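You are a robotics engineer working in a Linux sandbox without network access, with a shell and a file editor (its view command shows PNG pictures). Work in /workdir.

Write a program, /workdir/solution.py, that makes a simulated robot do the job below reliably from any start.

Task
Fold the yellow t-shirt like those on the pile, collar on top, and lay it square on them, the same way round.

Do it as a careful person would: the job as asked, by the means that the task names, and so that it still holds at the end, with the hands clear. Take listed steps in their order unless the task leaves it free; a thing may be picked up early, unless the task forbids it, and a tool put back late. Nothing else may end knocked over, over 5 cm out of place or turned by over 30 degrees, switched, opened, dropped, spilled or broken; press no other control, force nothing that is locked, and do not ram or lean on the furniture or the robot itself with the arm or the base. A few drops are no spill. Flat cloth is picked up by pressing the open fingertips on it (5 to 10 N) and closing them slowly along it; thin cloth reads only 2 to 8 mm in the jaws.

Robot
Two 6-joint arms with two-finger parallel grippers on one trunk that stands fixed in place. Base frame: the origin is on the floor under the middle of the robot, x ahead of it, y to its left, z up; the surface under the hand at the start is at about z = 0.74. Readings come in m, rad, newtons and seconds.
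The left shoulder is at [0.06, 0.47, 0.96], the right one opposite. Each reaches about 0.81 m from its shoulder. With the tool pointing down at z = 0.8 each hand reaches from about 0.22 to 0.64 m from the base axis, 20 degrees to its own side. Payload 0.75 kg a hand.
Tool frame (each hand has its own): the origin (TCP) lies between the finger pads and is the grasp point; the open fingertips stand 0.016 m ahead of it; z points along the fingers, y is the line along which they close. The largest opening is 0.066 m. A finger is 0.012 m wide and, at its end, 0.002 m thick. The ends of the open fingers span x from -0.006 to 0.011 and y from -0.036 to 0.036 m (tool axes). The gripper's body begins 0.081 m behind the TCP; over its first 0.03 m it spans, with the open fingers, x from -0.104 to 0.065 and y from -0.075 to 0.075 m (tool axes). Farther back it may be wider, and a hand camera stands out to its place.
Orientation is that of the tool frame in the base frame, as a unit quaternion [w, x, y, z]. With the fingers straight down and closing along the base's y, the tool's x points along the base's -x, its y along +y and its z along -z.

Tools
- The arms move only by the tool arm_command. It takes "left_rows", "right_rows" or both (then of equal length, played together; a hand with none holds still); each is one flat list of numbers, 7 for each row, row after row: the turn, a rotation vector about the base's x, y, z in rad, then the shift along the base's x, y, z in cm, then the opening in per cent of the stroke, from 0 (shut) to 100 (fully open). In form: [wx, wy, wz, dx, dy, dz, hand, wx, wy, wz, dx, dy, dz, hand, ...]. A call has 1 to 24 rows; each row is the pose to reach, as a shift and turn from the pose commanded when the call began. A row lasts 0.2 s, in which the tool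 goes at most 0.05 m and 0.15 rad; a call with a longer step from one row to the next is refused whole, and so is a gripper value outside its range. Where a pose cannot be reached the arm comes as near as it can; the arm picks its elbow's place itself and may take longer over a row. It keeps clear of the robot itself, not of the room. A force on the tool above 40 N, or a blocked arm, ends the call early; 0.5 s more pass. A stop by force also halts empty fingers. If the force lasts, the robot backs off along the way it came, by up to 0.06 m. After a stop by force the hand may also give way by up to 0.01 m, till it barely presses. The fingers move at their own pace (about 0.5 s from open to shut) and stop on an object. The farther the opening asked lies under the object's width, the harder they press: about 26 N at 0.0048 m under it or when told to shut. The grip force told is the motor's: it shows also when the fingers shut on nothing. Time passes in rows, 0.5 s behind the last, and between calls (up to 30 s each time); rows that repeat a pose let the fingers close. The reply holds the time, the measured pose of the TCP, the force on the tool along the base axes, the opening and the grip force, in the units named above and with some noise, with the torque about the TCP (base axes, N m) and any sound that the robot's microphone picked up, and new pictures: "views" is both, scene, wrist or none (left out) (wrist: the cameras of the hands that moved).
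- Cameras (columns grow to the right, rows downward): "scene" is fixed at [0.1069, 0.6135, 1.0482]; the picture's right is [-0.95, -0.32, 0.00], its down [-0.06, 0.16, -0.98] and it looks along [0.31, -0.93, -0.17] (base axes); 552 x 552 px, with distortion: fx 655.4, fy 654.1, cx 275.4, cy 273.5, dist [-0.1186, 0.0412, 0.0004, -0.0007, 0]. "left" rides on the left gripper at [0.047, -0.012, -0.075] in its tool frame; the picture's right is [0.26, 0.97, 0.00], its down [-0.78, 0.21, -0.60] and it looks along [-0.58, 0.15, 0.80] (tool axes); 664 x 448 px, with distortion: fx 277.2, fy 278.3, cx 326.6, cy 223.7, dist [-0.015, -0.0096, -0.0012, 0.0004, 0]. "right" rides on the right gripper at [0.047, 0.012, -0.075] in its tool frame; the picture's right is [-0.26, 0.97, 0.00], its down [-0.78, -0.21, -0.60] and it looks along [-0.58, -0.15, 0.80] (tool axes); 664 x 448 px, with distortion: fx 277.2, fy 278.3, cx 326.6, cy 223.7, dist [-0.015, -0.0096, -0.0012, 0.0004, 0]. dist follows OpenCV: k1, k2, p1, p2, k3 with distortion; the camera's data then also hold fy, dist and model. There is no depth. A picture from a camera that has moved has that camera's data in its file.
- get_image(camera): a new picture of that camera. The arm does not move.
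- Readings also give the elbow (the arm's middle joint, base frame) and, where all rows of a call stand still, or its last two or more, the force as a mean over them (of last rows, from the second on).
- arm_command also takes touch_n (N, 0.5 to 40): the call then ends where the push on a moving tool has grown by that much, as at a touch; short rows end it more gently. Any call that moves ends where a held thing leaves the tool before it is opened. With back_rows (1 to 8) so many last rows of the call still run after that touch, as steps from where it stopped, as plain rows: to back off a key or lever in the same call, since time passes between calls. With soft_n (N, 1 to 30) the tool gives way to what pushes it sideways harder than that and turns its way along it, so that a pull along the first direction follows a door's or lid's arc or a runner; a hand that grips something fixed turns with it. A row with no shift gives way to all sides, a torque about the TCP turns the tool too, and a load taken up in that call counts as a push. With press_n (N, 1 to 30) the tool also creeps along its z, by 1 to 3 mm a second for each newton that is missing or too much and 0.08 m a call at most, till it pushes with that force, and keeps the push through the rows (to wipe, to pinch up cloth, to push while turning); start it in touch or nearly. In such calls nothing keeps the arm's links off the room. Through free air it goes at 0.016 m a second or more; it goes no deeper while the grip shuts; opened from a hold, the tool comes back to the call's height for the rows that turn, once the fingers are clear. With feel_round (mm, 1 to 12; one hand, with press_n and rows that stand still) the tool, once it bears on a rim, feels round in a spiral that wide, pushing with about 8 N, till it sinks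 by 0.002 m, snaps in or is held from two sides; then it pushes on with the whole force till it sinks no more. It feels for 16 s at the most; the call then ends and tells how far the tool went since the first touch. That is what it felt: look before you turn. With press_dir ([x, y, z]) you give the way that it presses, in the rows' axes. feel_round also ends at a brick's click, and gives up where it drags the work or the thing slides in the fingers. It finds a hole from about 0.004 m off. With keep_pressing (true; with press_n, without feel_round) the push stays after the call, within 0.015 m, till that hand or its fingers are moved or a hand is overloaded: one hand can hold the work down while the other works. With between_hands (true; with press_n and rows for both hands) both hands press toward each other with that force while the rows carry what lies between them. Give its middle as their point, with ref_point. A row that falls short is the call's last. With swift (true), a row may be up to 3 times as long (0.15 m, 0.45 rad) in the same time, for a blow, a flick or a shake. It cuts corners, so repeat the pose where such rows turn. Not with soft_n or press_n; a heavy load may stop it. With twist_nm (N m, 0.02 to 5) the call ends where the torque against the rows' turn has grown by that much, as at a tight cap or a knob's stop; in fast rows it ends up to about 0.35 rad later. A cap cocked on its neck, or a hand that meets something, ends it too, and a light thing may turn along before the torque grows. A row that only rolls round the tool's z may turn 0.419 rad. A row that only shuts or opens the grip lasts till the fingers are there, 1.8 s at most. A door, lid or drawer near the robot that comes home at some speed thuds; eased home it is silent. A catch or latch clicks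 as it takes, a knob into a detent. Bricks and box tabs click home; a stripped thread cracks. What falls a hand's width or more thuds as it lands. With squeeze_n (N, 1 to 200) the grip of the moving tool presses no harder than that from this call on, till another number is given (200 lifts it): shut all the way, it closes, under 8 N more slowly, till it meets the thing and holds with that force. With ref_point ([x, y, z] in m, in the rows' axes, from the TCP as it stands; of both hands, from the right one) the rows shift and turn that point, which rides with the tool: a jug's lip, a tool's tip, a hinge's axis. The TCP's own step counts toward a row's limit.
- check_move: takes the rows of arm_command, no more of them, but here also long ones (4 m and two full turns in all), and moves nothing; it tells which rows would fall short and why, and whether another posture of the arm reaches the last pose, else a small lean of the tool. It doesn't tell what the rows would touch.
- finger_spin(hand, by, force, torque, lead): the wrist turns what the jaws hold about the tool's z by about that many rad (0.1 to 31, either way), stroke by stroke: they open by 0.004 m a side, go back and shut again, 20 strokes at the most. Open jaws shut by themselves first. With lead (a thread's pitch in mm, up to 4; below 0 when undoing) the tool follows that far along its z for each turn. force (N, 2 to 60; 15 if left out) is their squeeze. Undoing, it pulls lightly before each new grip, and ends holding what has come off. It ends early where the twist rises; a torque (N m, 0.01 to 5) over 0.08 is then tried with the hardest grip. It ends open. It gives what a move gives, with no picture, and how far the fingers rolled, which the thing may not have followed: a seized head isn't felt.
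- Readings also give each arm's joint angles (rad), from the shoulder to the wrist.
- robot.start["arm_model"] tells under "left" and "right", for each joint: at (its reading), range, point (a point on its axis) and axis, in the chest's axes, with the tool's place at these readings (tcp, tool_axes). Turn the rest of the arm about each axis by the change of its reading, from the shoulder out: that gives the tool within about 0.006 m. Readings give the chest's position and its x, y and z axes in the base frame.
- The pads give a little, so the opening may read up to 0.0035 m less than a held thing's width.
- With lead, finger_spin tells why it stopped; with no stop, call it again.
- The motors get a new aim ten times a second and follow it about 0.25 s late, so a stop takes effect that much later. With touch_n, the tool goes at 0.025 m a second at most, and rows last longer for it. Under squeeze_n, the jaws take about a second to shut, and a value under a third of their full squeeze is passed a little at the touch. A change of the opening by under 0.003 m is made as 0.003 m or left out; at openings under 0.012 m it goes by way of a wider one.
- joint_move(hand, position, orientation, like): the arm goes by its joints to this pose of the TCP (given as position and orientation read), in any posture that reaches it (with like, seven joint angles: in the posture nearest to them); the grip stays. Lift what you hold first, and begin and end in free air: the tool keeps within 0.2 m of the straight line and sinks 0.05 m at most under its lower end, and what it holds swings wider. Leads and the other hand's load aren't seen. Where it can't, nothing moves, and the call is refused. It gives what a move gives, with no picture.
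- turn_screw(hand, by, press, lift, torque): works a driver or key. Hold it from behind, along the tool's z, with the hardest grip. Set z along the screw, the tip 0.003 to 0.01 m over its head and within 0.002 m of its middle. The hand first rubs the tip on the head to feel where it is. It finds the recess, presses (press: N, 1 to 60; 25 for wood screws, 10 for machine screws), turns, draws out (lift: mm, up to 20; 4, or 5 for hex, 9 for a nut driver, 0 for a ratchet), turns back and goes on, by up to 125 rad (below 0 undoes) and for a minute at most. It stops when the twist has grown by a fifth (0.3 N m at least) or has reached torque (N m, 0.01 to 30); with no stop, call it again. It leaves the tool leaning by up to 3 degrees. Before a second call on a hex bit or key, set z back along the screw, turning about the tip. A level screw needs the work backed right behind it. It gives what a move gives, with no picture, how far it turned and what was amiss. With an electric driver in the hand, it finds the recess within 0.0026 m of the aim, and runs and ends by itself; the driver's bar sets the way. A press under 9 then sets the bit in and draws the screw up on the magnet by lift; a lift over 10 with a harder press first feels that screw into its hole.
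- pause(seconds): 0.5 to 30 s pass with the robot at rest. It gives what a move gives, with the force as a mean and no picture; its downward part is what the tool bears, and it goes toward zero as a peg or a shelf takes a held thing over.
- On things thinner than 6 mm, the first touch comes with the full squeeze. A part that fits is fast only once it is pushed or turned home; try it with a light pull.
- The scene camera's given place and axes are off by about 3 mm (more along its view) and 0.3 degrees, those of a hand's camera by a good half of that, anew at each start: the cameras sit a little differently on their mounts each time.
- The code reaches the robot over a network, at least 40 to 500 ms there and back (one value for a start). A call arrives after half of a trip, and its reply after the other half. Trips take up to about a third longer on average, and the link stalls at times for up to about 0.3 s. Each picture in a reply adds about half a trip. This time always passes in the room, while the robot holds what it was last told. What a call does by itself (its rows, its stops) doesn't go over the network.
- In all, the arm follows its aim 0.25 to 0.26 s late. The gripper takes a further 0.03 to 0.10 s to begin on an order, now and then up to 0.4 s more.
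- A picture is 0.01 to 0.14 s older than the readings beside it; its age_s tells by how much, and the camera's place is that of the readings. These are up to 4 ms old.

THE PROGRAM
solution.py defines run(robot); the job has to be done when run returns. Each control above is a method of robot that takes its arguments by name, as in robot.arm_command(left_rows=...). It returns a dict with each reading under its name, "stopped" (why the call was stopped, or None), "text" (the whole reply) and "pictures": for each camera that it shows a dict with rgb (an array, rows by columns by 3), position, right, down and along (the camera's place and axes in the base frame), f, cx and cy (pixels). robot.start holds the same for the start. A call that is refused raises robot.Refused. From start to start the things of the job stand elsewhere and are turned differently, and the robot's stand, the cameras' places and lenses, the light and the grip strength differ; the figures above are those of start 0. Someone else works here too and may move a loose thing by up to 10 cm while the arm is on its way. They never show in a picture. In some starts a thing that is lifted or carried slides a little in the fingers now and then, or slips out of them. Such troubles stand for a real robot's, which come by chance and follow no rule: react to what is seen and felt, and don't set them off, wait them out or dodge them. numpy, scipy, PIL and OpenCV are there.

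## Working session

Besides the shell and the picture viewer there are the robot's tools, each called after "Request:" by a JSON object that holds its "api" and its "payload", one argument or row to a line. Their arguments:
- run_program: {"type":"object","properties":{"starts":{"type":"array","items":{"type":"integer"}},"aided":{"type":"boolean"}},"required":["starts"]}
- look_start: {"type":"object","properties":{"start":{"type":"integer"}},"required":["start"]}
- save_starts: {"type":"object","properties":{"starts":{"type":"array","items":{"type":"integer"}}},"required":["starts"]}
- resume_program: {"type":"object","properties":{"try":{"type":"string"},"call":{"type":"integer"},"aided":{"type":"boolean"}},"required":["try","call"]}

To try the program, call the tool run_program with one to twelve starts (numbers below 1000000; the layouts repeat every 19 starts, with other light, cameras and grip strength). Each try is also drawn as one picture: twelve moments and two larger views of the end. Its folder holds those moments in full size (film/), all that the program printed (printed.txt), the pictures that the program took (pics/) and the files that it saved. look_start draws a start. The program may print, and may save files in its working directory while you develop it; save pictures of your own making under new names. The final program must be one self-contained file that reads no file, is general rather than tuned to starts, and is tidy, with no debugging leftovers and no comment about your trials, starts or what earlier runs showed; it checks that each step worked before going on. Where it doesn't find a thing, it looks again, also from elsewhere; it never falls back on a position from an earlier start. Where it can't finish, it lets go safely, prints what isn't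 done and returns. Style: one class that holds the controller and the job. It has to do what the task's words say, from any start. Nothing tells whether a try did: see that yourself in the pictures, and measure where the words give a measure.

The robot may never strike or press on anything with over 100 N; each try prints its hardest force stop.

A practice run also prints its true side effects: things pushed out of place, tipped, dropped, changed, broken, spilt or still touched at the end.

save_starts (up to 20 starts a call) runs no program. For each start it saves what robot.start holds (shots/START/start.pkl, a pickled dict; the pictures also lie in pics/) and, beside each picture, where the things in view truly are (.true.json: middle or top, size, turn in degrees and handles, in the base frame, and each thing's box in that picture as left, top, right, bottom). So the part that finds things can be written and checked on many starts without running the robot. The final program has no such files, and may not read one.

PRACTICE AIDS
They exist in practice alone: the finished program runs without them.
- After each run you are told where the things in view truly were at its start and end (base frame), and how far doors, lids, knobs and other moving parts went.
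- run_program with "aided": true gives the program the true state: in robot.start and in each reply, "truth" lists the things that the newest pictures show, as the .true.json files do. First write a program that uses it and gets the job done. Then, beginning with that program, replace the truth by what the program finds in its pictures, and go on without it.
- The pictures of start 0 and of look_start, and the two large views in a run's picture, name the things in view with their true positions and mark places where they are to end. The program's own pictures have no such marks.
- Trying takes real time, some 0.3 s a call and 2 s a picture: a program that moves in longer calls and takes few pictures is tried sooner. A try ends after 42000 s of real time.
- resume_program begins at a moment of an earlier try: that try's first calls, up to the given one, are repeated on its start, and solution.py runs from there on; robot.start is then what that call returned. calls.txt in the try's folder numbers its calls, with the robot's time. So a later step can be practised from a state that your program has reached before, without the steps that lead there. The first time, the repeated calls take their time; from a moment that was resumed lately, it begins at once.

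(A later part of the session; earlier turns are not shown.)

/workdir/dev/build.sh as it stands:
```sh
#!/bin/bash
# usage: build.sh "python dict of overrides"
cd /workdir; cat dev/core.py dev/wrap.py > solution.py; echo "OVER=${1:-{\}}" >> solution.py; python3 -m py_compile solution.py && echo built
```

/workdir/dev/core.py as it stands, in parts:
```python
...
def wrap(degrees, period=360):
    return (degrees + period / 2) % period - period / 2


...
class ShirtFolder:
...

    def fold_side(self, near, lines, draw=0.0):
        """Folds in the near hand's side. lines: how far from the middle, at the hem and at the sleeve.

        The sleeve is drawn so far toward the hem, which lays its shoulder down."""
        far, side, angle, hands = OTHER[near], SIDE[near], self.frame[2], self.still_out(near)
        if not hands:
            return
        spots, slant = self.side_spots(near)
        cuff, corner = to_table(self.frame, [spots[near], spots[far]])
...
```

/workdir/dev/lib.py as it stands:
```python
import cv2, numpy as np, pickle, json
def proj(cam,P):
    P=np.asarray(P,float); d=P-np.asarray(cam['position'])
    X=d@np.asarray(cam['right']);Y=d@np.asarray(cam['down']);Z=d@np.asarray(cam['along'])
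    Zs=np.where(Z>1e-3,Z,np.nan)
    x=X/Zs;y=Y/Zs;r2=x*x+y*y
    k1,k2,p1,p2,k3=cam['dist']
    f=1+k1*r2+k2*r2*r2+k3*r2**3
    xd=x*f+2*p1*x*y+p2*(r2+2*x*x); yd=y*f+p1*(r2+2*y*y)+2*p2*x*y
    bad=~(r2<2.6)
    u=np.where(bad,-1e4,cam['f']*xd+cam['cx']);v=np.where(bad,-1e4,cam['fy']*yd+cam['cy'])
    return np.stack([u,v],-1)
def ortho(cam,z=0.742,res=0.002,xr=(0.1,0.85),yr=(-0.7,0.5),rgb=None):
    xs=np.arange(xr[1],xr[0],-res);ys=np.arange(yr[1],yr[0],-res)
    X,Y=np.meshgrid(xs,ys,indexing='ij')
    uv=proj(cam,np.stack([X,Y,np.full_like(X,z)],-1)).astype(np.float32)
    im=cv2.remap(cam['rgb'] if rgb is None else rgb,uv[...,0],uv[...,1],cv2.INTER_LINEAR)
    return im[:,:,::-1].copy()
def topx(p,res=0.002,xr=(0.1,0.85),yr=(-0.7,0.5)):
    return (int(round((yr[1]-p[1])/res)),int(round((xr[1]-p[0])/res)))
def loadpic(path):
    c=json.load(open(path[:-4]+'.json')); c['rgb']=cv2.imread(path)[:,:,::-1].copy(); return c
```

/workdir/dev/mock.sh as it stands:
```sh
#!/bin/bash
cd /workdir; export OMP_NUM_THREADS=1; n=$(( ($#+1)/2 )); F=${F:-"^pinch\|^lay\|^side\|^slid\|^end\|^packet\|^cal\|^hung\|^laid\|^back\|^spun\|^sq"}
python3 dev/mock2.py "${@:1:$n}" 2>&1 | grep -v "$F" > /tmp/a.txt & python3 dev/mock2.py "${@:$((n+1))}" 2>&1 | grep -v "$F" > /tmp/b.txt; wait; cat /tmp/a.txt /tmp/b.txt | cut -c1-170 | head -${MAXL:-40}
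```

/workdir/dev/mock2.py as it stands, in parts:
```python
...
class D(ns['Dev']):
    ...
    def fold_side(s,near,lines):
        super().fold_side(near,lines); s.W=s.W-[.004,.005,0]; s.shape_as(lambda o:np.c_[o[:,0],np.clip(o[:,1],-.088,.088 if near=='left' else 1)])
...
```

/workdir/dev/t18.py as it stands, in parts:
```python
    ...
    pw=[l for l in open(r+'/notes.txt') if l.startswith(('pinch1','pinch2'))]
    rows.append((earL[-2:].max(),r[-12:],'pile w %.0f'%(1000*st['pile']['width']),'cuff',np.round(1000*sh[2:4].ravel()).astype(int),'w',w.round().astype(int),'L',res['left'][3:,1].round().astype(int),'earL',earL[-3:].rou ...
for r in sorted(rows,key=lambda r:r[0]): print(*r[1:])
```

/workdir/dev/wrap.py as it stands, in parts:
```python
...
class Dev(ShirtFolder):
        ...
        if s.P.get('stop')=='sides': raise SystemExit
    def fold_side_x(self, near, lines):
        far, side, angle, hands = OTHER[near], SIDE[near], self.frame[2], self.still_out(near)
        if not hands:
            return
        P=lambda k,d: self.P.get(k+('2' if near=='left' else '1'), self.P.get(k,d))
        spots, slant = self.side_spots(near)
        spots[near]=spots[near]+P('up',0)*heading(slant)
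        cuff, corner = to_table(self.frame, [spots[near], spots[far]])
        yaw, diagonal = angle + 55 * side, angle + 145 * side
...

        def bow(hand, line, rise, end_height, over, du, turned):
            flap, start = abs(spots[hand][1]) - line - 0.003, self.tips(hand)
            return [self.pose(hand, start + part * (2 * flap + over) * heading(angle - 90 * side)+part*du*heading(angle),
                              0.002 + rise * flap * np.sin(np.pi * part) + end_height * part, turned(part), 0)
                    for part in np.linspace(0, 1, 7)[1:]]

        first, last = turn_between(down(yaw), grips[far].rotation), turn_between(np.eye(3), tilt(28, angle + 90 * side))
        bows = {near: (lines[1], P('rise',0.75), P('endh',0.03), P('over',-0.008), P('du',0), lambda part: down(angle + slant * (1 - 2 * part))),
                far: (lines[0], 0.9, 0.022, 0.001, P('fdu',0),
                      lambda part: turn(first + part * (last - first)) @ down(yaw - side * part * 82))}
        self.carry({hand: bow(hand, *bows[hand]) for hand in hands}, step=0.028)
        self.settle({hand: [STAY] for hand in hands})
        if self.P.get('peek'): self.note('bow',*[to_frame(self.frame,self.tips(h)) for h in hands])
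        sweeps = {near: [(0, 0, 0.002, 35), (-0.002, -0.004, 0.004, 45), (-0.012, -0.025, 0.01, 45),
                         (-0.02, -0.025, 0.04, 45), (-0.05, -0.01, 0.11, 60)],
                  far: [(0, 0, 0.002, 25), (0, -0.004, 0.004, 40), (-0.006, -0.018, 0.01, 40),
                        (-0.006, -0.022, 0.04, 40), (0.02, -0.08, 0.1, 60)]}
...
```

View /workdir/dev/s.png

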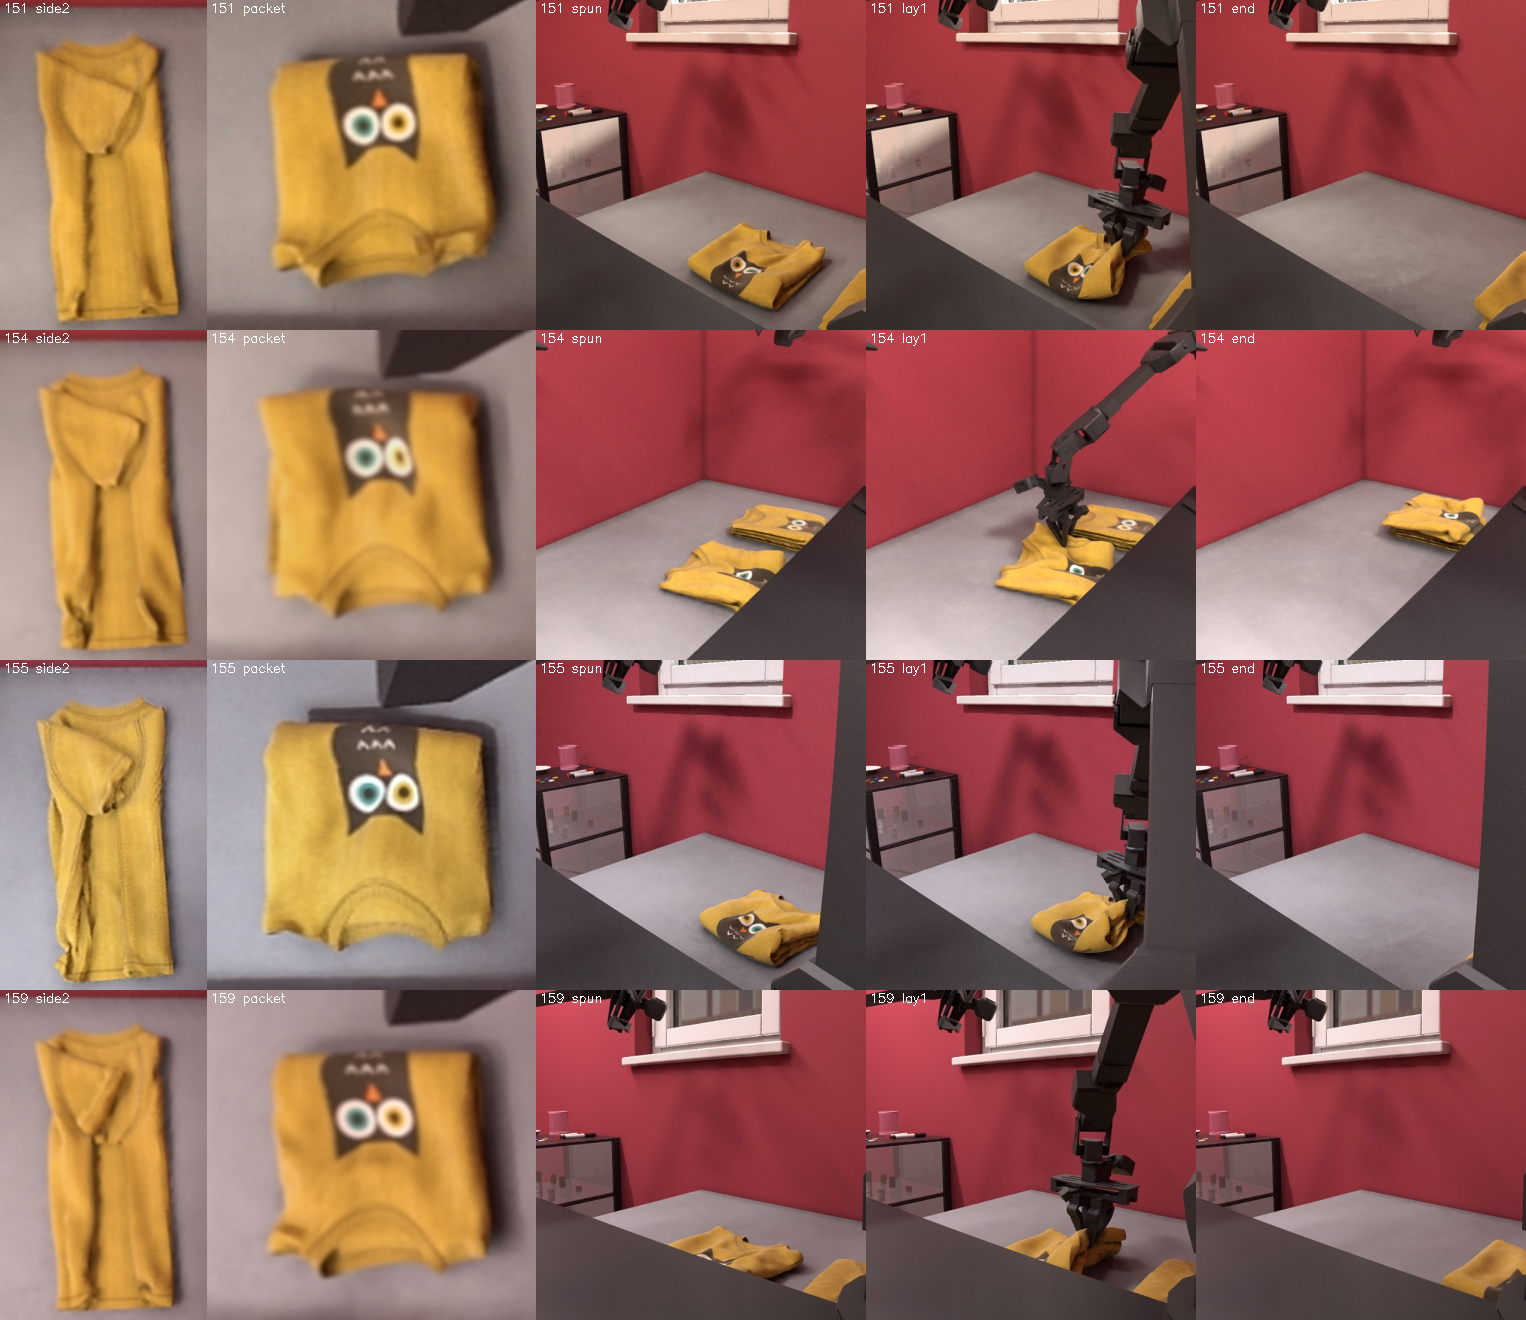

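```bash
cd /workdir; python3 - <<'E'
w=open('dev/wrap.py').read()
w=w.replace("    def fold_side_x(self, near, lines):","    def fold_side(self, near, lines, draw=0.0):")
w=w.replace("P('du',0)","P('du',-draw)")
open('dev/wrap.py','w').write(w)
t=open('dev/t18.py').read()
t=t.replace("'earL',earL","'dent',int(round(res['left'][-1,1]-res['left'][3:5,1].min())),int(round(res['right'][3:5,0].max()-res['right'][-1,0])),'earL',earL")
open('dev/t18.py','w').write(t)
E
grep -n "fold_side" dev/mock2.py; dev/build.sh "{'all':dict(stop='sides',rise2=0.52)}"; dev/mock.sh 1 8 2>&1 | tail -5
```

```text
56:    def fold_side(s,near,lines):
57:        super().fold_side(near,lines); s.W=s.W-[.004,.005,0]; s.shape_as(lambda o:np.c_[o[:,0],np.clip(o[:,1],-.088,.088 if near=='left' else 1)])
built
  File "<string>", line 1140, in fold_sides
  File "<string>", line 830, in fold_sides
  File "<string>", line 705, in achieve
  File "<string>", line 830, in <lambda>
TypeError: D.fold_side() got an unexpected keyword argument 'draw'
```

Request:
{"api": "run_program", "payload": {
  "starts": [118,121,129,131,133,137,145,154,155,157,159,151]
}}

```text
start 118: the program ran to its end; ended at 66 s after 29 calls; force stops 0; side effects: none; picture: runs/039_start118/film.png
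truly, at the start (base frame, m): yellow t-shirt middle [0.428, -0.022, 0.742], its own corners (two of the hem, then the upper outer ends) [[0.197, -0.189, 0.742], [0.197, 0.144, 0.742], [0.543, 0.23, 0.743], [0.543, -0.274, 0.743]], the middle of its top edge [0.631, -0.022, 0.742], 100% lying open; folded yellow t-shirt middle [0.354, -0.459, 0.771], turned -87.0 degrees; folded yellow t-shirt middle [0.366, -0.465, 0.75], turned -90.0 degrees
truly, at the end (base frame, m): yellow t-shirt middle [0.496, -0.01, 0.747], its own corners (two of the hem, then the upper outer ends) [[0.281, -0.072, 0.756], [0.291, 0.009, 0.761], [0.614, -0.059, 0.76], [0.599, 0.055, 0.753]], the middle of its top edge [0.697, 0.006, 0.742], 52% lying open; folded yellow t-shirt middle [0.354, -0.459, 0.771], turned -87.0 degrees

start 121: the program ran to its end; ended at 80 s after 29 calls; force stops 0; side effects: none; picture: runs/039_start121/film.png
truly, at the start (base frame, m): yellow t-shirt middle [0.428, -0.022, 0.742], its own corners (two of the hem, then the upper outer ends) [[0.197, -0.189, 0.742], [0.197, 0.144, 0.742], [0.543, 0.23, 0.743], [0.543, -0.274, 0.743]], the middle of its top edge [0.631, -0.022, 0.742], 100% lying open; folded yellow t-shirt middle [0.338, -0.36, 0.771], turned -90.0 degrees; folded yellow t-shirt middle [0.349, -0.369, 0.75], turned -93.0 degrees
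truly, at the end (base frame, m): yellow t-shirt middle [0.498, -0.006, 0.747], its own corners (two of the hem, then the upper outer ends) [[0.279, -0.06, 0.756], [0.289, 0.042, 0.76], [0.613, -0.053, 0.761], [0.606, 0.057, 0.753]], the middle of its top edge [0.698, 0.009, 0.742], 53% lying open; folded yellow t-shirt middle [0.338, -0.36, 0.771], turned -90.0 degrees; folded yellow t-shirt middle [0.349, -0.369, 0.75], turned -93.0 degrees

start 129: the program ran to its end; ended at 76 s after 29 calls; force stops 0; side effects: none; picture: runs/039_start129/film.png
truly, at the start (base frame, m): yellow t-shirt middle [0.428, -0.022, 0.742], its own corners (two of the hem, then the upper outer ends) [[0.197, -0.189, 0.742], [0.197, 0.144, 0.742], [0.543, 0.23, 0.743], [0.543, -0.274, 0.743]], the middle of its top edge [0.631, -0.022, 0.742], 100% lying open; folded yellow t-shirt middle [0.374, -0.437, 0.771], turned -92.0 degrees; folded yellow t-shirt middle [0.384, -0.447, 0.75], turned -94.0 degrees
truly, at the end (base frame, m): yellow t-shirt middle [0.486, 0.001, 0.748], its own corners (two of the hem, then the upper outer ends) [[0.27, -0.026, 0.764], [0.277, 0.057, 0.767], [0.596, -0.046, 0.761], [0.604, 0.052, 0.755]], the middle of its top edge [0.685, 0.002, 0.742], 52% lying open; folded yellow t-shirt middle [0.374, -0.437, 0.771], turned -92.0 degrees

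start 131: the program ran to its end; ended at 68 s after 29 calls; force stops 0; side effects: none; picture: runs/039_start131/film.png
truly, at the start (base frame, m): yellow t-shirt middle [0.428, -0.022, 0.742], its own corners (two of the hem, then the upper outer ends) [[0.197, -0.189, 0.742], [0.197, 0.144, 0.742], [0.543, 0.23, 0.743], [0.543, -0.274, 0.743]], the middle of its top edge [0.631, -0.022, 0.742], 100% lying open; folded yellow t-shirt middle [0.417, -0.408, 0.771], turned -96.0 degrees; folded yellow t-shirt middle [0.426, -0.423, 0.75], turned -99.0 degrees
truly, at the end (base frame, m): yellow t-shirt middle [0.492, -0.005, 0.747], its own corners (two of the hem, then the upper outer ends) [[0.286, -0.062, 0.766], [0.291, 0.042, 0.767], [0.6, -0.059, 0.763], [0.603, 0.06, 0.751]], the middle of its top edge [0.692, 0.008, 0.742], 51% lying open; folded yellow t-shirt middle [0.417, -0.408, 0.771], turned -96.0 degrees

start 133: the program ran to its end; ended at 69 s after 29 calls; force stops 0; side effects: none; picture: runs/039_start133/film.png
truly, at the start (base frame, m): yellow t-shirt middle [0.428, -0.022, 0.742], its own corners (two of the hem, then the upper outer ends) [[0.197, -0.189, 0.742], [0.197, 0.144, 0.742], [0.543, 0.23, 0.743], [0.543, -0.274, 0.743]], the middle of its top edge [0.631, -0.022, 0.742], 100% lying open; folded yellow t-shirt middle [0.365, -0.436, 0.771], turned -89.0 degrees; folded yellow t-shirt middle [0.376, -0.443, 0.75], turned -91.0 degrees
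truly, at the end (base frame, m): yellow t-shirt middle [0.496, -0.007, 0.747], its own corners (two of the hem, then the upper outer ends) [[0.282, -0.067, 0.766], [0.29, 0.032, 0.768], [0.607, -0.056, 0.76], [0.605, 0.053, 0.755]], the middle of its top edge [0.696, 0.008, 0.742], 54% lying open; folded yellow t-shirt middle [0.365, -0.436, 0.771], turned -89.0 degrees; folded yellow t-shirt middle [0.376, -0.443, 0.75], turned -91.0 degrees

start 137: the program ran to its end; ended at 69 s after 29 calls; force stops 0; side effects: none; picture: runs/039_start137/film.png
truly, at the start (base frame, m): yellow t-shirt middle [0.428, -0.022, 0.742], its own corners (two of the hem, then the upper outer ends) [[0.197, -0.189, 0.742], [0.197, 0.144, 0.742], [0.543, 0.23, 0.743], [0.543, -0.274, 0.743]], the middle of its top edge [0.631, -0.022, 0.742], 100% lying open; folded yellow t-shirt middle [0.354, -0.459, 0.771], turned -87.0 degrees; folded yellow t-shirt middle [0.366, -0.465, 0.75], turned -90.0 degrees
truly, at the end (base frame, m): yellow t-shirt middle [0.487, -0.007, 0.748], its own corners (two of the hem, then the upper outer ends) [[0.292, -0.063, 0.773], [0.282, 0.019, 0.758], [0.595, -0.059, 0.76], [0.603, 0.057, 0.754]], the middle of its top edge [0.686, 0.002, 0.742], 52% lying open; folded yellow t-shirt middle [0.354, -0.459, 0.771], turned -87.0 degrees; folded yellow t-shirt middle [0.366, -0.465, 0.75], turned -90.0 degrees

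start 145: the program ran to its end; ended at 70 s after 29 calls; force stops 0; side effects: none; picture: runs/039_start145/film.png
truly, at the start (base frame, m): yellow t-shirt middle [0.428, -0.022, 0.742], its own corners (two of the hem, then the upper outer ends) [[0.197, -0.189, 0.742], [0.197, 0.144, 0.742], [0.543, 0.23, 0.743], [0.543, -0.274, 0.743]], the middle of its top edge [0.631, -0.022, 0.742], 100% lying open; folded yellow t-shirt middle [0.408, -0.432, 0.771], turned -93.0 degrees; folded yellow t-shirt middle [0.418, -0.443, 0.75], turned -95.0 degrees
truly, at the end (base frame, m): yellow t-shirt middle [0.496, -0.005, 0.748], its own corners (two of the hem, then the upper outer ends) [[0.281, -0.052, 0.759], [0.292, 0.033, 0.77], [0.608, -0.053, 0.767], [0.615, 0.061, 0.752]], the middle of its top edge [0.694, 0.002, 0.742], 52% lying open; folded yellow t-shirt middle [0.408, -0.432, 0.771], turned -93.0 degrees

start 154: the program ran to its end; ended at 75 s after 29 calls; force stops 0; side effects: none; picture: runs/039_start154/film.png
truly, at the start (base frame, m): yellow t-shirt middle [0.428, -0.022, 0.742], its own corners (two of the hem, then the upper outer ends) [[0.197, -0.189, 0.742], [0.197, 0.144, 0.742], [0.543, 0.23, 0.743], [0.543, -0.274, 0.743]], the middle of its top edge [0.631, -0.022, 0.742], 100% lying open; folded yellow t-shirt middle [0.326, -0.366, 0.771], turned -85.0 degrees; folded yellow t-shirt middle [0.34, -0.37, 0.75], turned -88.0 degrees
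truly, at the end (base frame, m): yellow t-shirt middle [0.499, -0.007, 0.748], its own corners (two of the hem, then the upper outer ends) [[0.299, -0.046, 0.757], [0.292, 0.023, 0.769], [0.615, -0.054, 0.759], [0.614, 0.049, 0.753]], the middle of its top edge [0.699, 0.003, 0.742], 51% lying open; folded yellow t-shirt middle [0.326, -0.366, 0.771], turned -85.0 degrees; folded yellow t-shirt middle [0.34, -0.37, 0.75], turned -88.0 degrees

start 155: the program ran to its end; ended at 67 s after 29 calls; force stops 0; side effects: none; picture: runs/039_start155/film.png
truly, at the start (base frame, m): yellow t-shirt middle [0.428, -0.022, 0.742], its own corners (two of the hem, then the upper outer ends) [[0.197, -0.189, 0.742], [0.197, 0.144, 0.742], [0.543, 0.23, 0.743], [0.543, -0.274, 0.743]], the middle of its top edge [0.631, -0.022, 0.742], 100% lying open; folded yellow t-shirt middle [0.39, -0.423, 0.771], turned -99.0 degrees; folded yellow t-shirt middle [0.398, -0.438, 0.75], turned -101.0 degrees
truly, at the end (base frame, m): yellow t-shirt middle [0.492, -0.007, 0.748], its own corners (two of the hem, then the upper outer ends) [[0.289, -0.079, 0.767], [0.289, 0.061, 0.763], [0.614, -0.049, 0.758], [0.607, 0.053, 0.751]], the middle of its top edge [0.69, 0.004, 0.742], 51% lying open; folded yellow t-shirt middle [0.39, -0.423, 0.771], turned -99.0 degrees

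start 157: the program ran to its end; ended at 73 s after 29 calls; force stops 0; side effects: none; picture: runs/039_start157/film.png
truly, at the start (base frame, m): yellow t-shirt middle [0.428, -0.022, 0.742], its own corners (two of the hem, then the upper outer ends) [[0.197, -0.189, 0.742], [0.197, 0.144, 0.742], [0.543, 0.23, 0.743], [0.543, -0.274, 0.743]], the middle of its top edge [0.631, -0.022, 0.742], 100% lying open; folded yellow t-shirt middle [0.359, -0.391, 0.771], turned -101.0 degrees; folded yellow t-shirt middle [0.367, -0.404, 0.75], turned -104.0 degrees
truly, at the end (base frame, m): yellow t-shirt middle [0.498, -0.006, 0.748], its own corners (two of the hem, then the upper outer ends) [[0.279, -0.051, 0.756], [0.299, 0.027, 0.768], [0.62, -0.048, 0.76], [0.602, 0.056, 0.754]], the middle of its top edge [0.698, 0.009, 0.742], 51% lying open; folded yellow t-shirt middle [0.359, -0.391, 0.771], turned -101.0 degrees; folded yellow t-shirt middle [0.367, -0.404, 0.75], turned -104.0 degrees

start 159: the program ran to its end; ended at 71 s after 29 calls; force stops 0; side effects: none; picture: runs/039_start159/film.png
truly, at the start (base frame, m): yellow t-shirt middle [0.428, -0.022, 0.742], its own corners (two of the hem, then the upper outer ends) [[0.197, -0.189, 0.742], [0.197, 0.144, 0.742], [0.543, 0.23, 0.743], [0.543, -0.274, 0.743]], the middle of its top edge [0.631, -0.022, 0.742], 100% lying open; folded yellow t-shirt middle [0.338, -0.36, 0.771], turned -90.0 degrees; folded yellow t-shirt middle [0.349, -0.369, 0.75], turned -93.0 degrees
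truly, at the end (base frame, m): yellow t-shirt middle [0.495, -0.009, 0.748], its own corners (two of the hem, then the upper outer ends) [[0.279, -0.062, 0.76], [0.29, 0.043, 0.766], [0.612, -0.05, 0.755], [0.62, 0.007, 0.757]], the middle of its top edge [0.695, 0.007, 0.742], 51% lying open; folded yellow t-shirt middle [0.338, -0.36, 0.771], turned -90.0 degrees; folded yellow t-shirt middle [0.349, -0.369, 0.75], turned -93.0 degrees

start 151: the program ran to its end; ended at 75 s after 29 calls; force stops 0; side effects: none; picture: runs/039_start151/film.png
truly, at the start (base frame, m): yellow t-shirt middle [0.428, -0.022, 0.742], its own corners (two of the hem, then the upper outer ends) [[0.197, -0.189, 0.742], [0.197, 0.144, 0.742], [0.543, 0.23, 0.743], [0.543, -0.274, 0.743]], the middle of its top edge [0.631, -0.022, 0.742], 100% lying open; folded yellow t-shirt middle [0.396, -0.398, 0.771], turned -91.0 degrees; folded yellow t-shirt middle [0.407, -0.407, 0.75], turned -93.0 degrees
truly, at the end (base frame, m): yellow t-shirt middle [0.494, -0.003, 0.747], its own corners (two of the hem, then the upper outer ends) [[0.281, -0.054, 0.776], [0.278, 0.036, 0.77], [0.606, -0.053, 0.759], [0.605, 0.046, 0.756]], the middle of its top edge [0.693, 0.004, 0.742], 54% lying open; folded yellow t-shirt middle [0.396, -0.398, 0.771], turned -91.0 degrees; folded yellow t-shirt middle [0.407, -0.407, 0.75], turned -93.0 degrees
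```

```bash
cd /workdir; OMP_NUM_THREADS=1 python3 dev/t18.py '039_*'; OMP_NUM_THREADS=1 python3 dev/cal_view.py '039_*' 400 side2:right:.25,.76,-.16,.16 /6
```

```text
039_start159 pile w 183 cuff [249 205 343 263] w [162 170 170 166 176 186 188] L [ 83  91 101 103] dent 20 2 earL [3 2 3] earR [2 1 1] [0.0035,0.0032]
039_start155 pile w 180 cuff [248 202 340 260] w [163 170 175 171 169 183 187] L [ 91  88 101 104] dent 16 3 earL [11  4  3] earR [3 3 2] [0.0038,0.0034]
039_start151 pile w 183 cuff [249 204 342 262] w [184 180 178 177 181 184 183] L [ 97  99 100  99] dent 2 4 earL [3 3 6] earR [3 3 3] [0.0038,0.0026]
039_start145 pile w 181 cuff [249 205 343 263] w [174 170 175 171 170 177 180] L [96 93 98 99] dent 6 5 earL [9 6 3] earR [ 4  3 10] [0.0054,0.0036]
039_start131 pile w 181 cuff [250 205 343 262] w [164 171 174 168 169 176 176] L [90 89 94 96] dent 6 2 earL [8 5 6] earR [5 3 4] [0.0031,0.0042]
039_start154 pile w 183 cuff [248 203 341 262] w [166 172 173 167 168 181 187] L [83 81 91 96] dent 15 6 earL [12  6  4] earR [3 2 2] [0.0052,0.0023]
039_start129 pile w 181 cuff [249 205 342 263] w [174 174 176 173 172 183 187] L [ 97  91  99 102] dent 11 9 earL [12  6  5] earR [2 2 3] [0.0047,0.0034]
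039_start157 pile w 182 cuff [249 205 342 263] w [168 171 173 169 166 178 183] L [ 87  83  95 100] dent 16 1 earL [11  6  5] earR [2 0 1] [0.0056,0.0035]
039_start133 pile w 181 cuff [248 204 342 262] w [181 181 178 178 179 181 181] L [95 95 96 95] dent 1 2 earL [3 5 7] earR [4 3 4] [0.0035,0.0035]
039_start121 pile w 183 cuff [249 205 342 263] w [182 185 181 175 172 179 182] L [92 87 94 98] dent 11 1 earL [8 9 5] earR [1 1 2] [0.005,0.0034]
039_start118 pile w 181 cuff [250 205 343 263] w [181 177 176 171 168 174 175] L [88 85 91 94] dent 9 -2 earL [ 9 11 10] earR [2 2 3] [0.0046,0.0032]
039_start137 pile w 181 cuff [249 204 342 262] w [172 177 175 170 167 174 176] L [94 87 95 97] dent 9 3 earL [12 12 10] earR [2 2 3] [0.0035,0.0035]
```

View /workdir/dev/s.png

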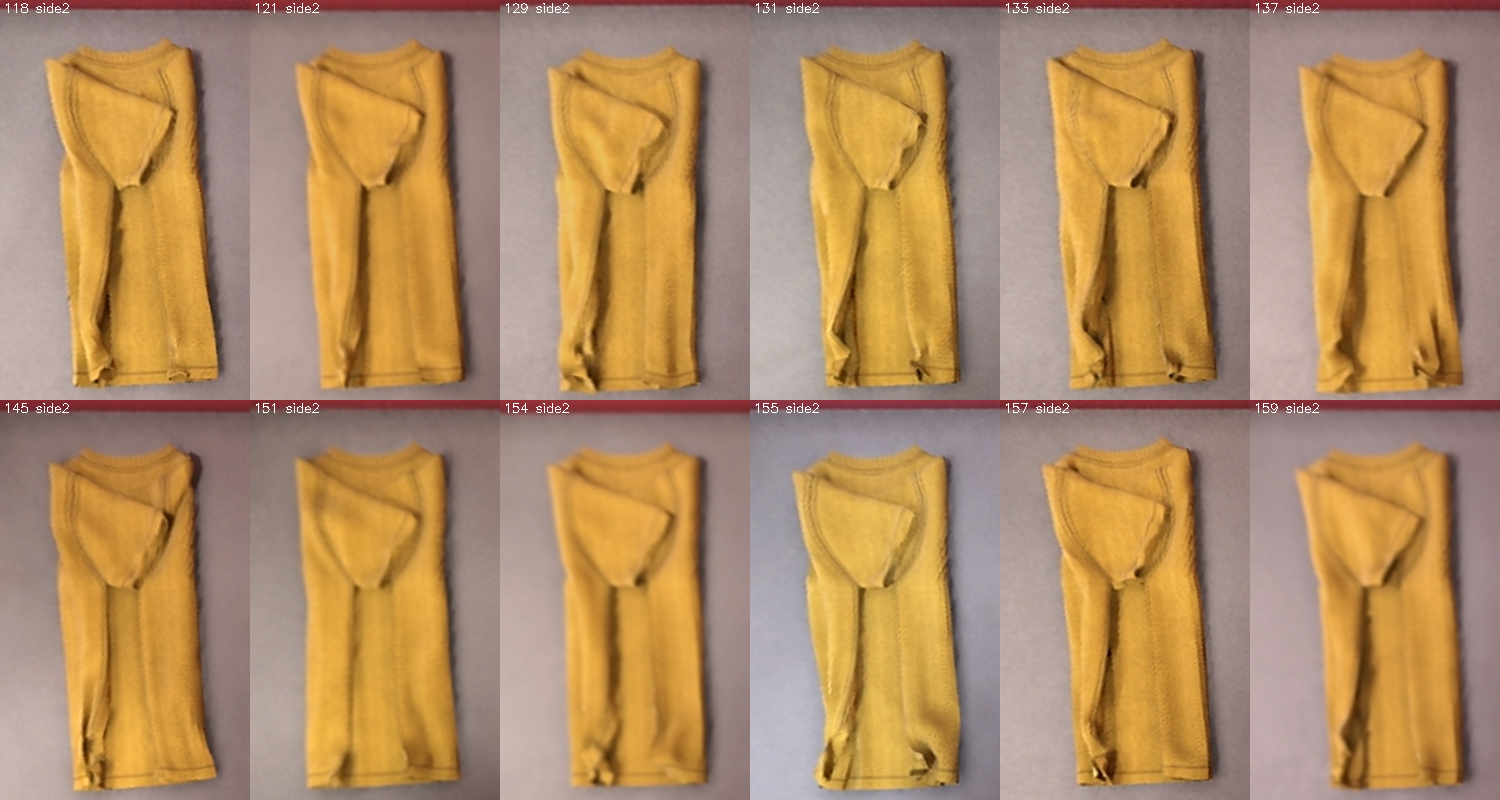

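```bash
cd /workdir; sed -i 's/def fold_side(s,near,lines):/def fold_side(s,near,lines,draw=0.0):/; s/super().fold_side(near,lines); s.W/super().fold_side(near,lines,draw); s.W/' dev/mock2.py; dev/build.sh "{'all':dict(stop='sides',rise2=0.93)}"
```

```text
built
```

Request:
{"api": "run_program", "payload": {
  "starts": [118,121,129,131,133,137,145,154,155,157,159,151],
  "aided": true
}}

```text
start 118: the program ran to its end; ended at 66 s after 29 calls; force stops 0; side effects: none; picture: runs/040_start118/film.png
truly, at the start (base frame, m): yellow t-shirt middle [0.428, -0.022, 0.742], its own corners (two of the hem, then the upper outer ends) [[0.197, -0.189, 0.742], [0.197, 0.144, 0.742], [0.543, 0.23, 0.743], [0.543, -0.274, 0.743]], the middle of its top edge [0.631, -0.022, 0.742], 100% lying open; folded yellow t-shirt middle [0.354, -0.459, 0.771], turned -87.0 degrees; folded yellow t-shirt middle [0.366, -0.465, 0.75], turned -90.0 degrees
truly, at the end (base frame, m): yellow t-shirt middle [0.495, -0.011, 0.747], its own corners (two of the hem, then the upper outer ends) [[0.281, -0.074, 0.755], [0.281, 0.012, 0.767], [0.623, -0.016, 0.772], [0.599, 0.059, 0.749]], the middle of its top edge [0.695, 0.007, 0.742], 52% lying open; folded yellow t-shirt middle [0.354, -0.459, 0.771], turned -87.0 degrees

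start 121: the program ran to its end; ended at 81 s after 29 calls; force stops 0; side effects: none; picture: runs/040_start121/film.png
truly, at the start (base frame, m): yellow t-shirt middle [0.428, -0.022, 0.742], its own corners (two of the hem, then the upper outer ends) [[0.197, -0.189, 0.742], [0.197, 0.144, 0.742], [0.543, 0.23, 0.743], [0.543, -0.274, 0.743]], the middle of its top edge [0.631, -0.022, 0.742], 100% lying open; folded yellow t-shirt middle [0.338, -0.36, 0.771], turned -90.0 degrees; folded yellow t-shirt middle [0.349, -0.369, 0.75], turned -93.0 degrees
truly, at the end (base frame, m): yellow t-shirt middle [0.499, -0.007, 0.747], its own corners (two of the hem, then the upper outer ends) [[0.283, -0.055, 0.756], [0.289, 0.02, 0.764], [0.602, -0.074, 0.764], [0.608, 0.054, 0.753]], the middle of its top edge [0.701, 0.006, 0.742], 52% lying open; folded yellow t-shirt middle [0.338, -0.36, 0.771], turned -90.0 degrees; folded yellow t-shirt middle [0.349, -0.369, 0.75], turned -93.0 degrees

start 129: the program ran to its end; ended at 77 s after 29 calls; force stops 0; side effects: none; picture: runs/040_start129/film.png
truly, at the start (base frame, m): yellow t-shirt middle [0.428, -0.022, 0.742], its own corners (two of the hem, then the upper outer ends) [[0.197, -0.189, 0.742], [0.197, 0.144, 0.742], [0.543, 0.23, 0.743], [0.543, -0.274, 0.743]], the middle of its top edge [0.631, -0.022, 0.742], 100% lying open; folded yellow t-shirt middle [0.374, -0.437, 0.771], turned -92.0 degrees; folded yellow t-shirt middle [0.384, -0.447, 0.75], turned -94.0 degrees
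truly, at the end (base frame, m): yellow t-shirt middle [0.492, -0.006, 0.747], its own corners (two of the hem, then the upper outer ends) [[0.285, -0.074, 0.766], [0.278, 0.038, 0.759], [0.597, -0.066, 0.762], [0.598, 0.055, 0.752]], the middle of its top edge [0.694, 0.007, 0.742], 54% lying open; folded yellow t-shirt middle [0.374, -0.437, 0.771], turned -92.0 degrees

start 131: the program ran to its end; ended at 68 s after 29 calls; force stops 0; side effects: none; picture: runs/040_start131/film.png
truly, at the start (base frame, m): yellow t-shirt middle [0.428, -0.022, 0.742], its own corners (two of the hem, then the upper outer ends) [[0.197, -0.189, 0.742], [0.197, 0.144, 0.742], [0.543, 0.23, 0.743], [0.543, -0.274, 0.743]], the middle of its top edge [0.631, -0.022, 0.742], 100% lying open; folded yellow t-shirt middle [0.417, -0.408, 0.771], turned -96.0 degrees; folded yellow t-shirt middle [0.426, -0.423, 0.75], turned -99.0 degrees
truly, at the end (base frame, m): yellow t-shirt middle [0.496, -0.005, 0.747], its own corners (two of the hem, then the upper outer ends) [[0.28, -0.064, 0.76], [0.291, 0.042, 0.761], [0.609, -0.04, 0.768], [0.603, 0.057, 0.752]], the middle of its top edge [0.697, 0.003, 0.742], 54% lying open; folded yellow t-shirt middle [0.417, -0.408, 0.771], turned -96.0 degrees

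start 133: the program ran to its end; ended at 69 s after 29 calls; force stops 0; side effects: none; picture: runs/040_start133/film.png
truly, at the start (base frame, m): yellow t-shirt middle [0.428, -0.022, 0.742], its own corners (two of the hem, then the upper outer ends) [[0.197, -0.189, 0.742], [0.197, 0.144, 0.742], [0.543, 0.23, 0.743], [0.543, -0.274, 0.743]], the middle of its top edge [0.631, -0.022, 0.742], 100% lying open; folded yellow t-shirt middle [0.365, -0.436, 0.771], turned -89.0 degrees; folded yellow t-shirt middle [0.376, -0.443, 0.75], turned -91.0 degrees
truly, at the end (base frame, m): yellow t-shirt middle [0.496, -0.008, 0.747], its own corners (two of the hem, then the upper outer ends) [[0.286, -0.063, 0.764], [0.29, 0.036, 0.769], [0.61, -0.06, 0.761], [0.605, 0.059, 0.75]], the middle of its top edge [0.694, 0.009, 0.742], 52% lying open; folded yellow t-shirt middle [0.365, -0.436, 0.771], turned -89.0 degrees; folded yellow t-shirt middle [0.376, -0.443, 0.75], turned -91.0 degrees

start 137: the program ran to its end; ended at 69 s after 29 calls; force stops 0; side effects: none; picture: runs/040_start137/film.png
truly, at the start (base frame, m): yellow t-shirt middle [0.428, -0.022, 0.742], its own corners (two of the hem, then the upper outer ends) [[0.197, -0.189, 0.742], [0.197, 0.144, 0.742], [0.543, 0.23, 0.743], [0.543, -0.274, 0.743]], the middle of its top edge [0.631, -0.022, 0.742], 100% lying open; folded yellow t-shirt middle [0.354, -0.459, 0.771], turned -87.0 degrees; folded yellow t-shirt middle [0.366, -0.465, 0.75], turned -90.0 degrees
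truly, at the end (base frame, m): yellow t-shirt middle [0.489, -0.007, 0.747], its own corners (two of the hem, then the upper outer ends) [[0.279, -0.037, 0.759], [0.282, 0.049, 0.758], [0.592, -0.065, 0.763], [0.611, 0.06, 0.749]], the middle of its top edge [0.689, 0.0, 0.742], 52% lying open; folded yellow t-shirt middle [0.354, -0.459, 0.771], turned -87.0 degrees

start 145: the program ran to its end; ended at 70 s after 29 calls; force stops 0; side effects: none; picture: runs/040_start145/film.png
truly, at the start (base frame, m): yellow t-shirt middle [0.428, -0.022, 0.742], its own corners (two of the hem, then the upper outer ends) [[0.197, -0.189, 0.742], [0.197, 0.144, 0.742], [0.543, 0.23, 0.743], [0.543, -0.274, 0.743]], the middle of its top edge [0.631, -0.022, 0.742], 100% lying open; folded yellow t-shirt middle [0.408, -0.432, 0.771], turned -93.0 degrees; folded yellow t-shirt middle [0.418, -0.443, 0.75], turned -95.0 degrees
truly, at the end (base frame, m): yellow t-shirt middle [0.501, -0.007, 0.747], its own corners (two of the hem, then the upper outer ends) [[0.289, -0.063, 0.751], [0.278, 0.031, 0.758], [0.606, -0.062, 0.762], [0.615, 0.055, 0.751]], the middle of its top edge [0.702, 0.002, 0.742], 53% lying open; folded yellow t-shirt middle [0.408, -0.432, 0.771], turned -93.0 degrees

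start 154: the program ran to its end; ended at 76 s after 29 calls; force stops 0; side effects: none; picture: runs/040_start154/film.png
truly, at the start (base frame, m): yellow t-shirt middle [0.428, -0.022, 0.742], its own corners (two of the hem, then the upper outer ends) [[0.197, -0.189, 0.742], [0.197, 0.144, 0.742], [0.543, 0.23, 0.743], [0.543, -0.274, 0.743]], the middle of its top edge [0.631, -0.022, 0.742], 100% lying open; folded yellow t-shirt middle [0.326, -0.366, 0.771], turned -85.0 degrees; folded yellow t-shirt middle [0.34, -0.37, 0.75], turned -88.0 degrees
truly, at the end (base frame, m): yellow t-shirt middle [0.494, -0.012, 0.747], its own corners (two of the hem, then the upper outer ends) [[0.28, -0.073, 0.76], [0.291, 0.038, 0.767], [0.61, -0.058, 0.761], [0.607, 0.046, 0.75]], the middle of its top edge [0.692, 0.005, 0.742], 53% lying open; folded yellow t-shirt middle [0.326, -0.366, 0.771], turned -85.0 degrees; folded yellow t-shirt middle [0.34, -0.37, 0.75], turned -88.0 degrees

start 155: the program ran to its end; ended at 67 s after 29 calls; force stops 0; side effects: none; picture: runs/040_start155/film.png
truly, at the start (base frame, m): yellow t-shirt middle [0.428, -0.022, 0.742], its own corners (two of the hem, then the upper outer ends) [[0.197, -0.189, 0.742], [0.197, 0.144, 0.742], [0.543, 0.23, 0.743], [0.543, -0.274, 0.743]], the middle of its top edge [0.631, -0.022, 0.742], 100% lying open; folded yellow t-shirt middle [0.39, -0.423, 0.771], turned -99.0 degrees; folded yellow t-shirt middle [0.398, -0.438, 0.75], turned -101.0 degrees
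truly, at the end (base frame, m): yellow t-shirt middle [0.494, -0.005, 0.748], its own corners (two of the hem, then the upper outer ends) [[0.291, -0.079, 0.771], [0.29, 0.046, 0.766], [0.613, -0.041, 0.764], [0.611, 0.047, 0.752]], the middle of its top edge [0.695, 0.003, 0.742], 53% lying open; folded yellow t-shirt middle [0.39, -0.423, 0.771], turned -99.0 degrees

start 157: the program ran to its end; ended at 74 s after 29 calls; force stops 0; side effects: none; picture: runs/040_start157/film.png
truly, at the start (base frame, m): yellow t-shirt middle [0.428, -0.022, 0.742], its own corners (two of the hem, then the upper outer ends) [[0.197, -0.189, 0.742], [0.197, 0.144, 0.742], [0.543, 0.23, 0.743], [0.543, -0.274, 0.743]], the middle of its top edge [0.631, -0.022, 0.742], 100% lying open; folded yellow t-shirt middle [0.359, -0.391, 0.771], turned -101.0 degrees; folded yellow t-shirt middle [0.367, -0.404, 0.75], turned -104.0 degrees
truly, at the end (base frame, m): yellow t-shirt middle [0.493, -0.01, 0.747], its own corners (two of the hem, then the upper outer ends) [[0.275, -0.068, 0.757], [0.289, 0.006, 0.768], [0.602, -0.064, 0.76], [0.622, 0.016, 0.756]], the middle of its top edge [0.694, 0.012, 0.742], 53% lying open; folded yellow t-shirt middle [0.359, -0.391, 0.771], turned -101.0 degrees; folded yellow t-shirt middle [0.367, -0.404, 0.75], turned -104.0 degrees

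start 159: the program ran to its end; ended at 71 s after 29 calls; force stops 0; side effects: none; picture: runs/040_start159/film.png
truly, at the start (base frame, m): yellow t-shirt middle [0.428, -0.022, 0.742], its own corners (two of the hem, then the upper outer ends) [[0.197, -0.189, 0.742], [0.197, 0.144, 0.742], [0.543, 0.23, 0.743], [0.543, -0.274, 0.743]], the middle of its top edge [0.631, -0.022, 0.742], 100% lying open; folded yellow t-shirt middle [0.338, -0.36, 0.771], turned -90.0 degrees; folded yellow t-shirt middle [0.349, -0.369, 0.75], turned -93.0 degrees
truly, at the end (base frame, m): yellow t-shirt middle [0.497, -0.003, 0.747], its own corners (two of the hem, then the upper outer ends) [[0.276, -0.059, 0.755], [0.292, 0.045, 0.768], [0.627, -0.023, 0.77], [0.605, 0.063, 0.749]], the middle of its top edge [0.696, 0.012, 0.742], 54% lying open; folded yellow t-shirt middle [0.338, -0.36, 0.771], turned -90.0 degrees; folded yellow t-shirt middle [0.349, -0.369, 0.75], turned -93.0 degrees

start 151: the program ran to its end; ended at 74 s after 29 calls; force stops 0; side effects: none; picture: runs/040_start151/film.png
truly, at the start (base frame, m): yellow t-shirt middle [0.428, -0.022, 0.742], its own corners (two of the hem, then the upper outer ends) [[0.197, -0.189, 0.742], [0.197, 0.144, 0.742], [0.543, 0.23, 0.743], [0.543, -0.274, 0.743]], the middle of its top edge [0.631, -0.022, 0.742], 100% lying open; folded yellow t-shirt middle [0.396, -0.398, 0.771], turned -91.0 degrees; folded yellow t-shirt middle [0.407, -0.407, 0.75], turned -93.0 degrees
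truly, at the end (base frame, m): yellow t-shirt middle [0.492, -0.008, 0.747], its own corners (two of the hem, then the upper outer ends) [[0.282, -0.063, 0.763], [0.273, 0.022, 0.765], [0.605, -0.059, 0.758], [0.6, 0.057, 0.748]], the middle of its top edge [0.692, 0.003, 0.742], 54% lying open; folded yellow t-shirt middle [0.396, -0.398, 0.771], turned -91.0 degrees; folded yellow t-shirt middle [0.407, -0.407, 0.75], turned -93.0 degrees
```

```bash
cd /workdir; OMP_NUM_THREADS=1 python3 dev/t18.py '040_*'; OMP_NUM_THREADS=1 python3 dev/cal_view.py '040_*' 400 side2:right:.25,.76,-.16,.16 /6
```

```text
040_start155 pile w 180 cuff [248 203 340 260] w [174 177 177 169 168 181 189] L [ 92  93 102 105] dent 13 9 earL [2 2 2] earR [5 3 1] [0.0042,0.003]
040_start121 pile w 183 cuff [249 205 343 263] w [180 179 177 174 175 175 173] L [90 88 87 85] dent -4 4 earL [2 2 1] earR [2 0 1] [0.0047,0.0043]
040_start157 pile w 182 cuff [249 205 342 263] w [178 179 178 174 175 174 172] L [93 94 95 95] dent 2 -4 earL [3 3 2] earR [2 3 4] [0.0049,0.0042]
040_start118 pile w 181 cuff [250 205 343 263] w [180 179 177 172 172 170 168] L [90 90 89 89] dent -1 -3 earL [4 3 2] earR [2 3 3] [0.0044,0.0037]
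040_start145 pile w 181 cuff [249 205 342 263] w [183 181 182 178 180 181 181] L [96 95 94 92] dent -2 7 earL [4 4 4] earR [4 4 3] [0.004,0.0025]
040_start137 pile w 181 cuff [250 205 342 262] w [174 173 174 171 173 174 174] L [96 96 95 95] dent -1 5 earL [4 4 4] earR [2 3 3] [0.0035,0.0027]
040_start159 pile w 183 cuff [250 205 343 263] w [182 182 180 176 177 176 177] L [93 95 97 97] dent 3 -2 earL [3 3 5] earR [3 4 3] [0.0055,0.0025]
040_start154 pile w 183 cuff [249 204 342 262] w [177 181 179 177 178 185 186] L [91 90 97 98] dent 8 1 earL [11  5  5] earR [2 3 3] [0.0047,0.0036]
040_start151 pile w 183 cuff [248 204 341 262] w [183 181 181 176 176 179 179] L [95 94 97 97] dent 3 1 earL [6 4 6] earR [4 5 4] [0.0056,0.004]
040_start131 pile w 181 cuff [250 205 342 263] w [186 184 174 171 173 173 171] L [94 93 91 89] dent -4 5 earL [4 5 6] earR [5 5 4] [0.0034,0.0039]
040_start133 pile w 182 cuff [249 204 342 262] w [171 173 176 172 174 179 177] L [91 92 96 97] dent 5 0 earL [5 4 7] earR [4 2 3] [0.0043,0.0039]
040_start129 pile w 181 cuff [250 205 342 262] w [193 188 179 174 175 174 171] L [92 91 90 88] dent -4 1 earL [5 5 7] earR [3 2 3] [0.0034,0.0034]
```

View /workdir/dev/s.png

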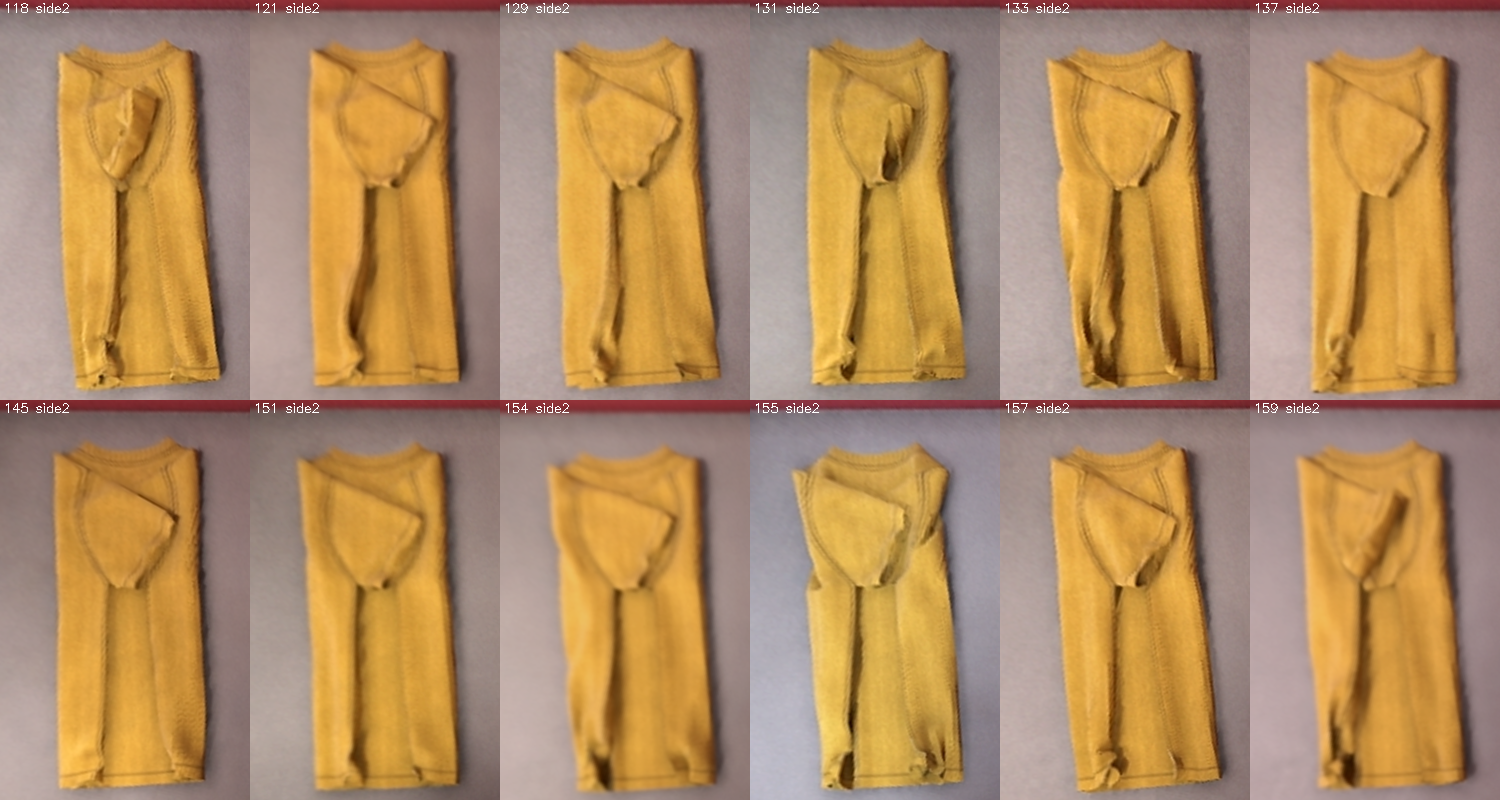

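```bash
cd /workdir; sed -i "s/far: (lines\[0\], 0.9, 0.022, 0.001, P('fdu',0)/far: (lines[0], P('frise',0.9), 0.022, P('fover',0.001), P('fdu',0)/" dev/wrap.py; grep -c frise dev/wrap.py; dev/build.sh "{'all':dict(stop='sides',rise1=0.95,rise2=1.05,frise=1.1)}"
```

```text
1
built
```

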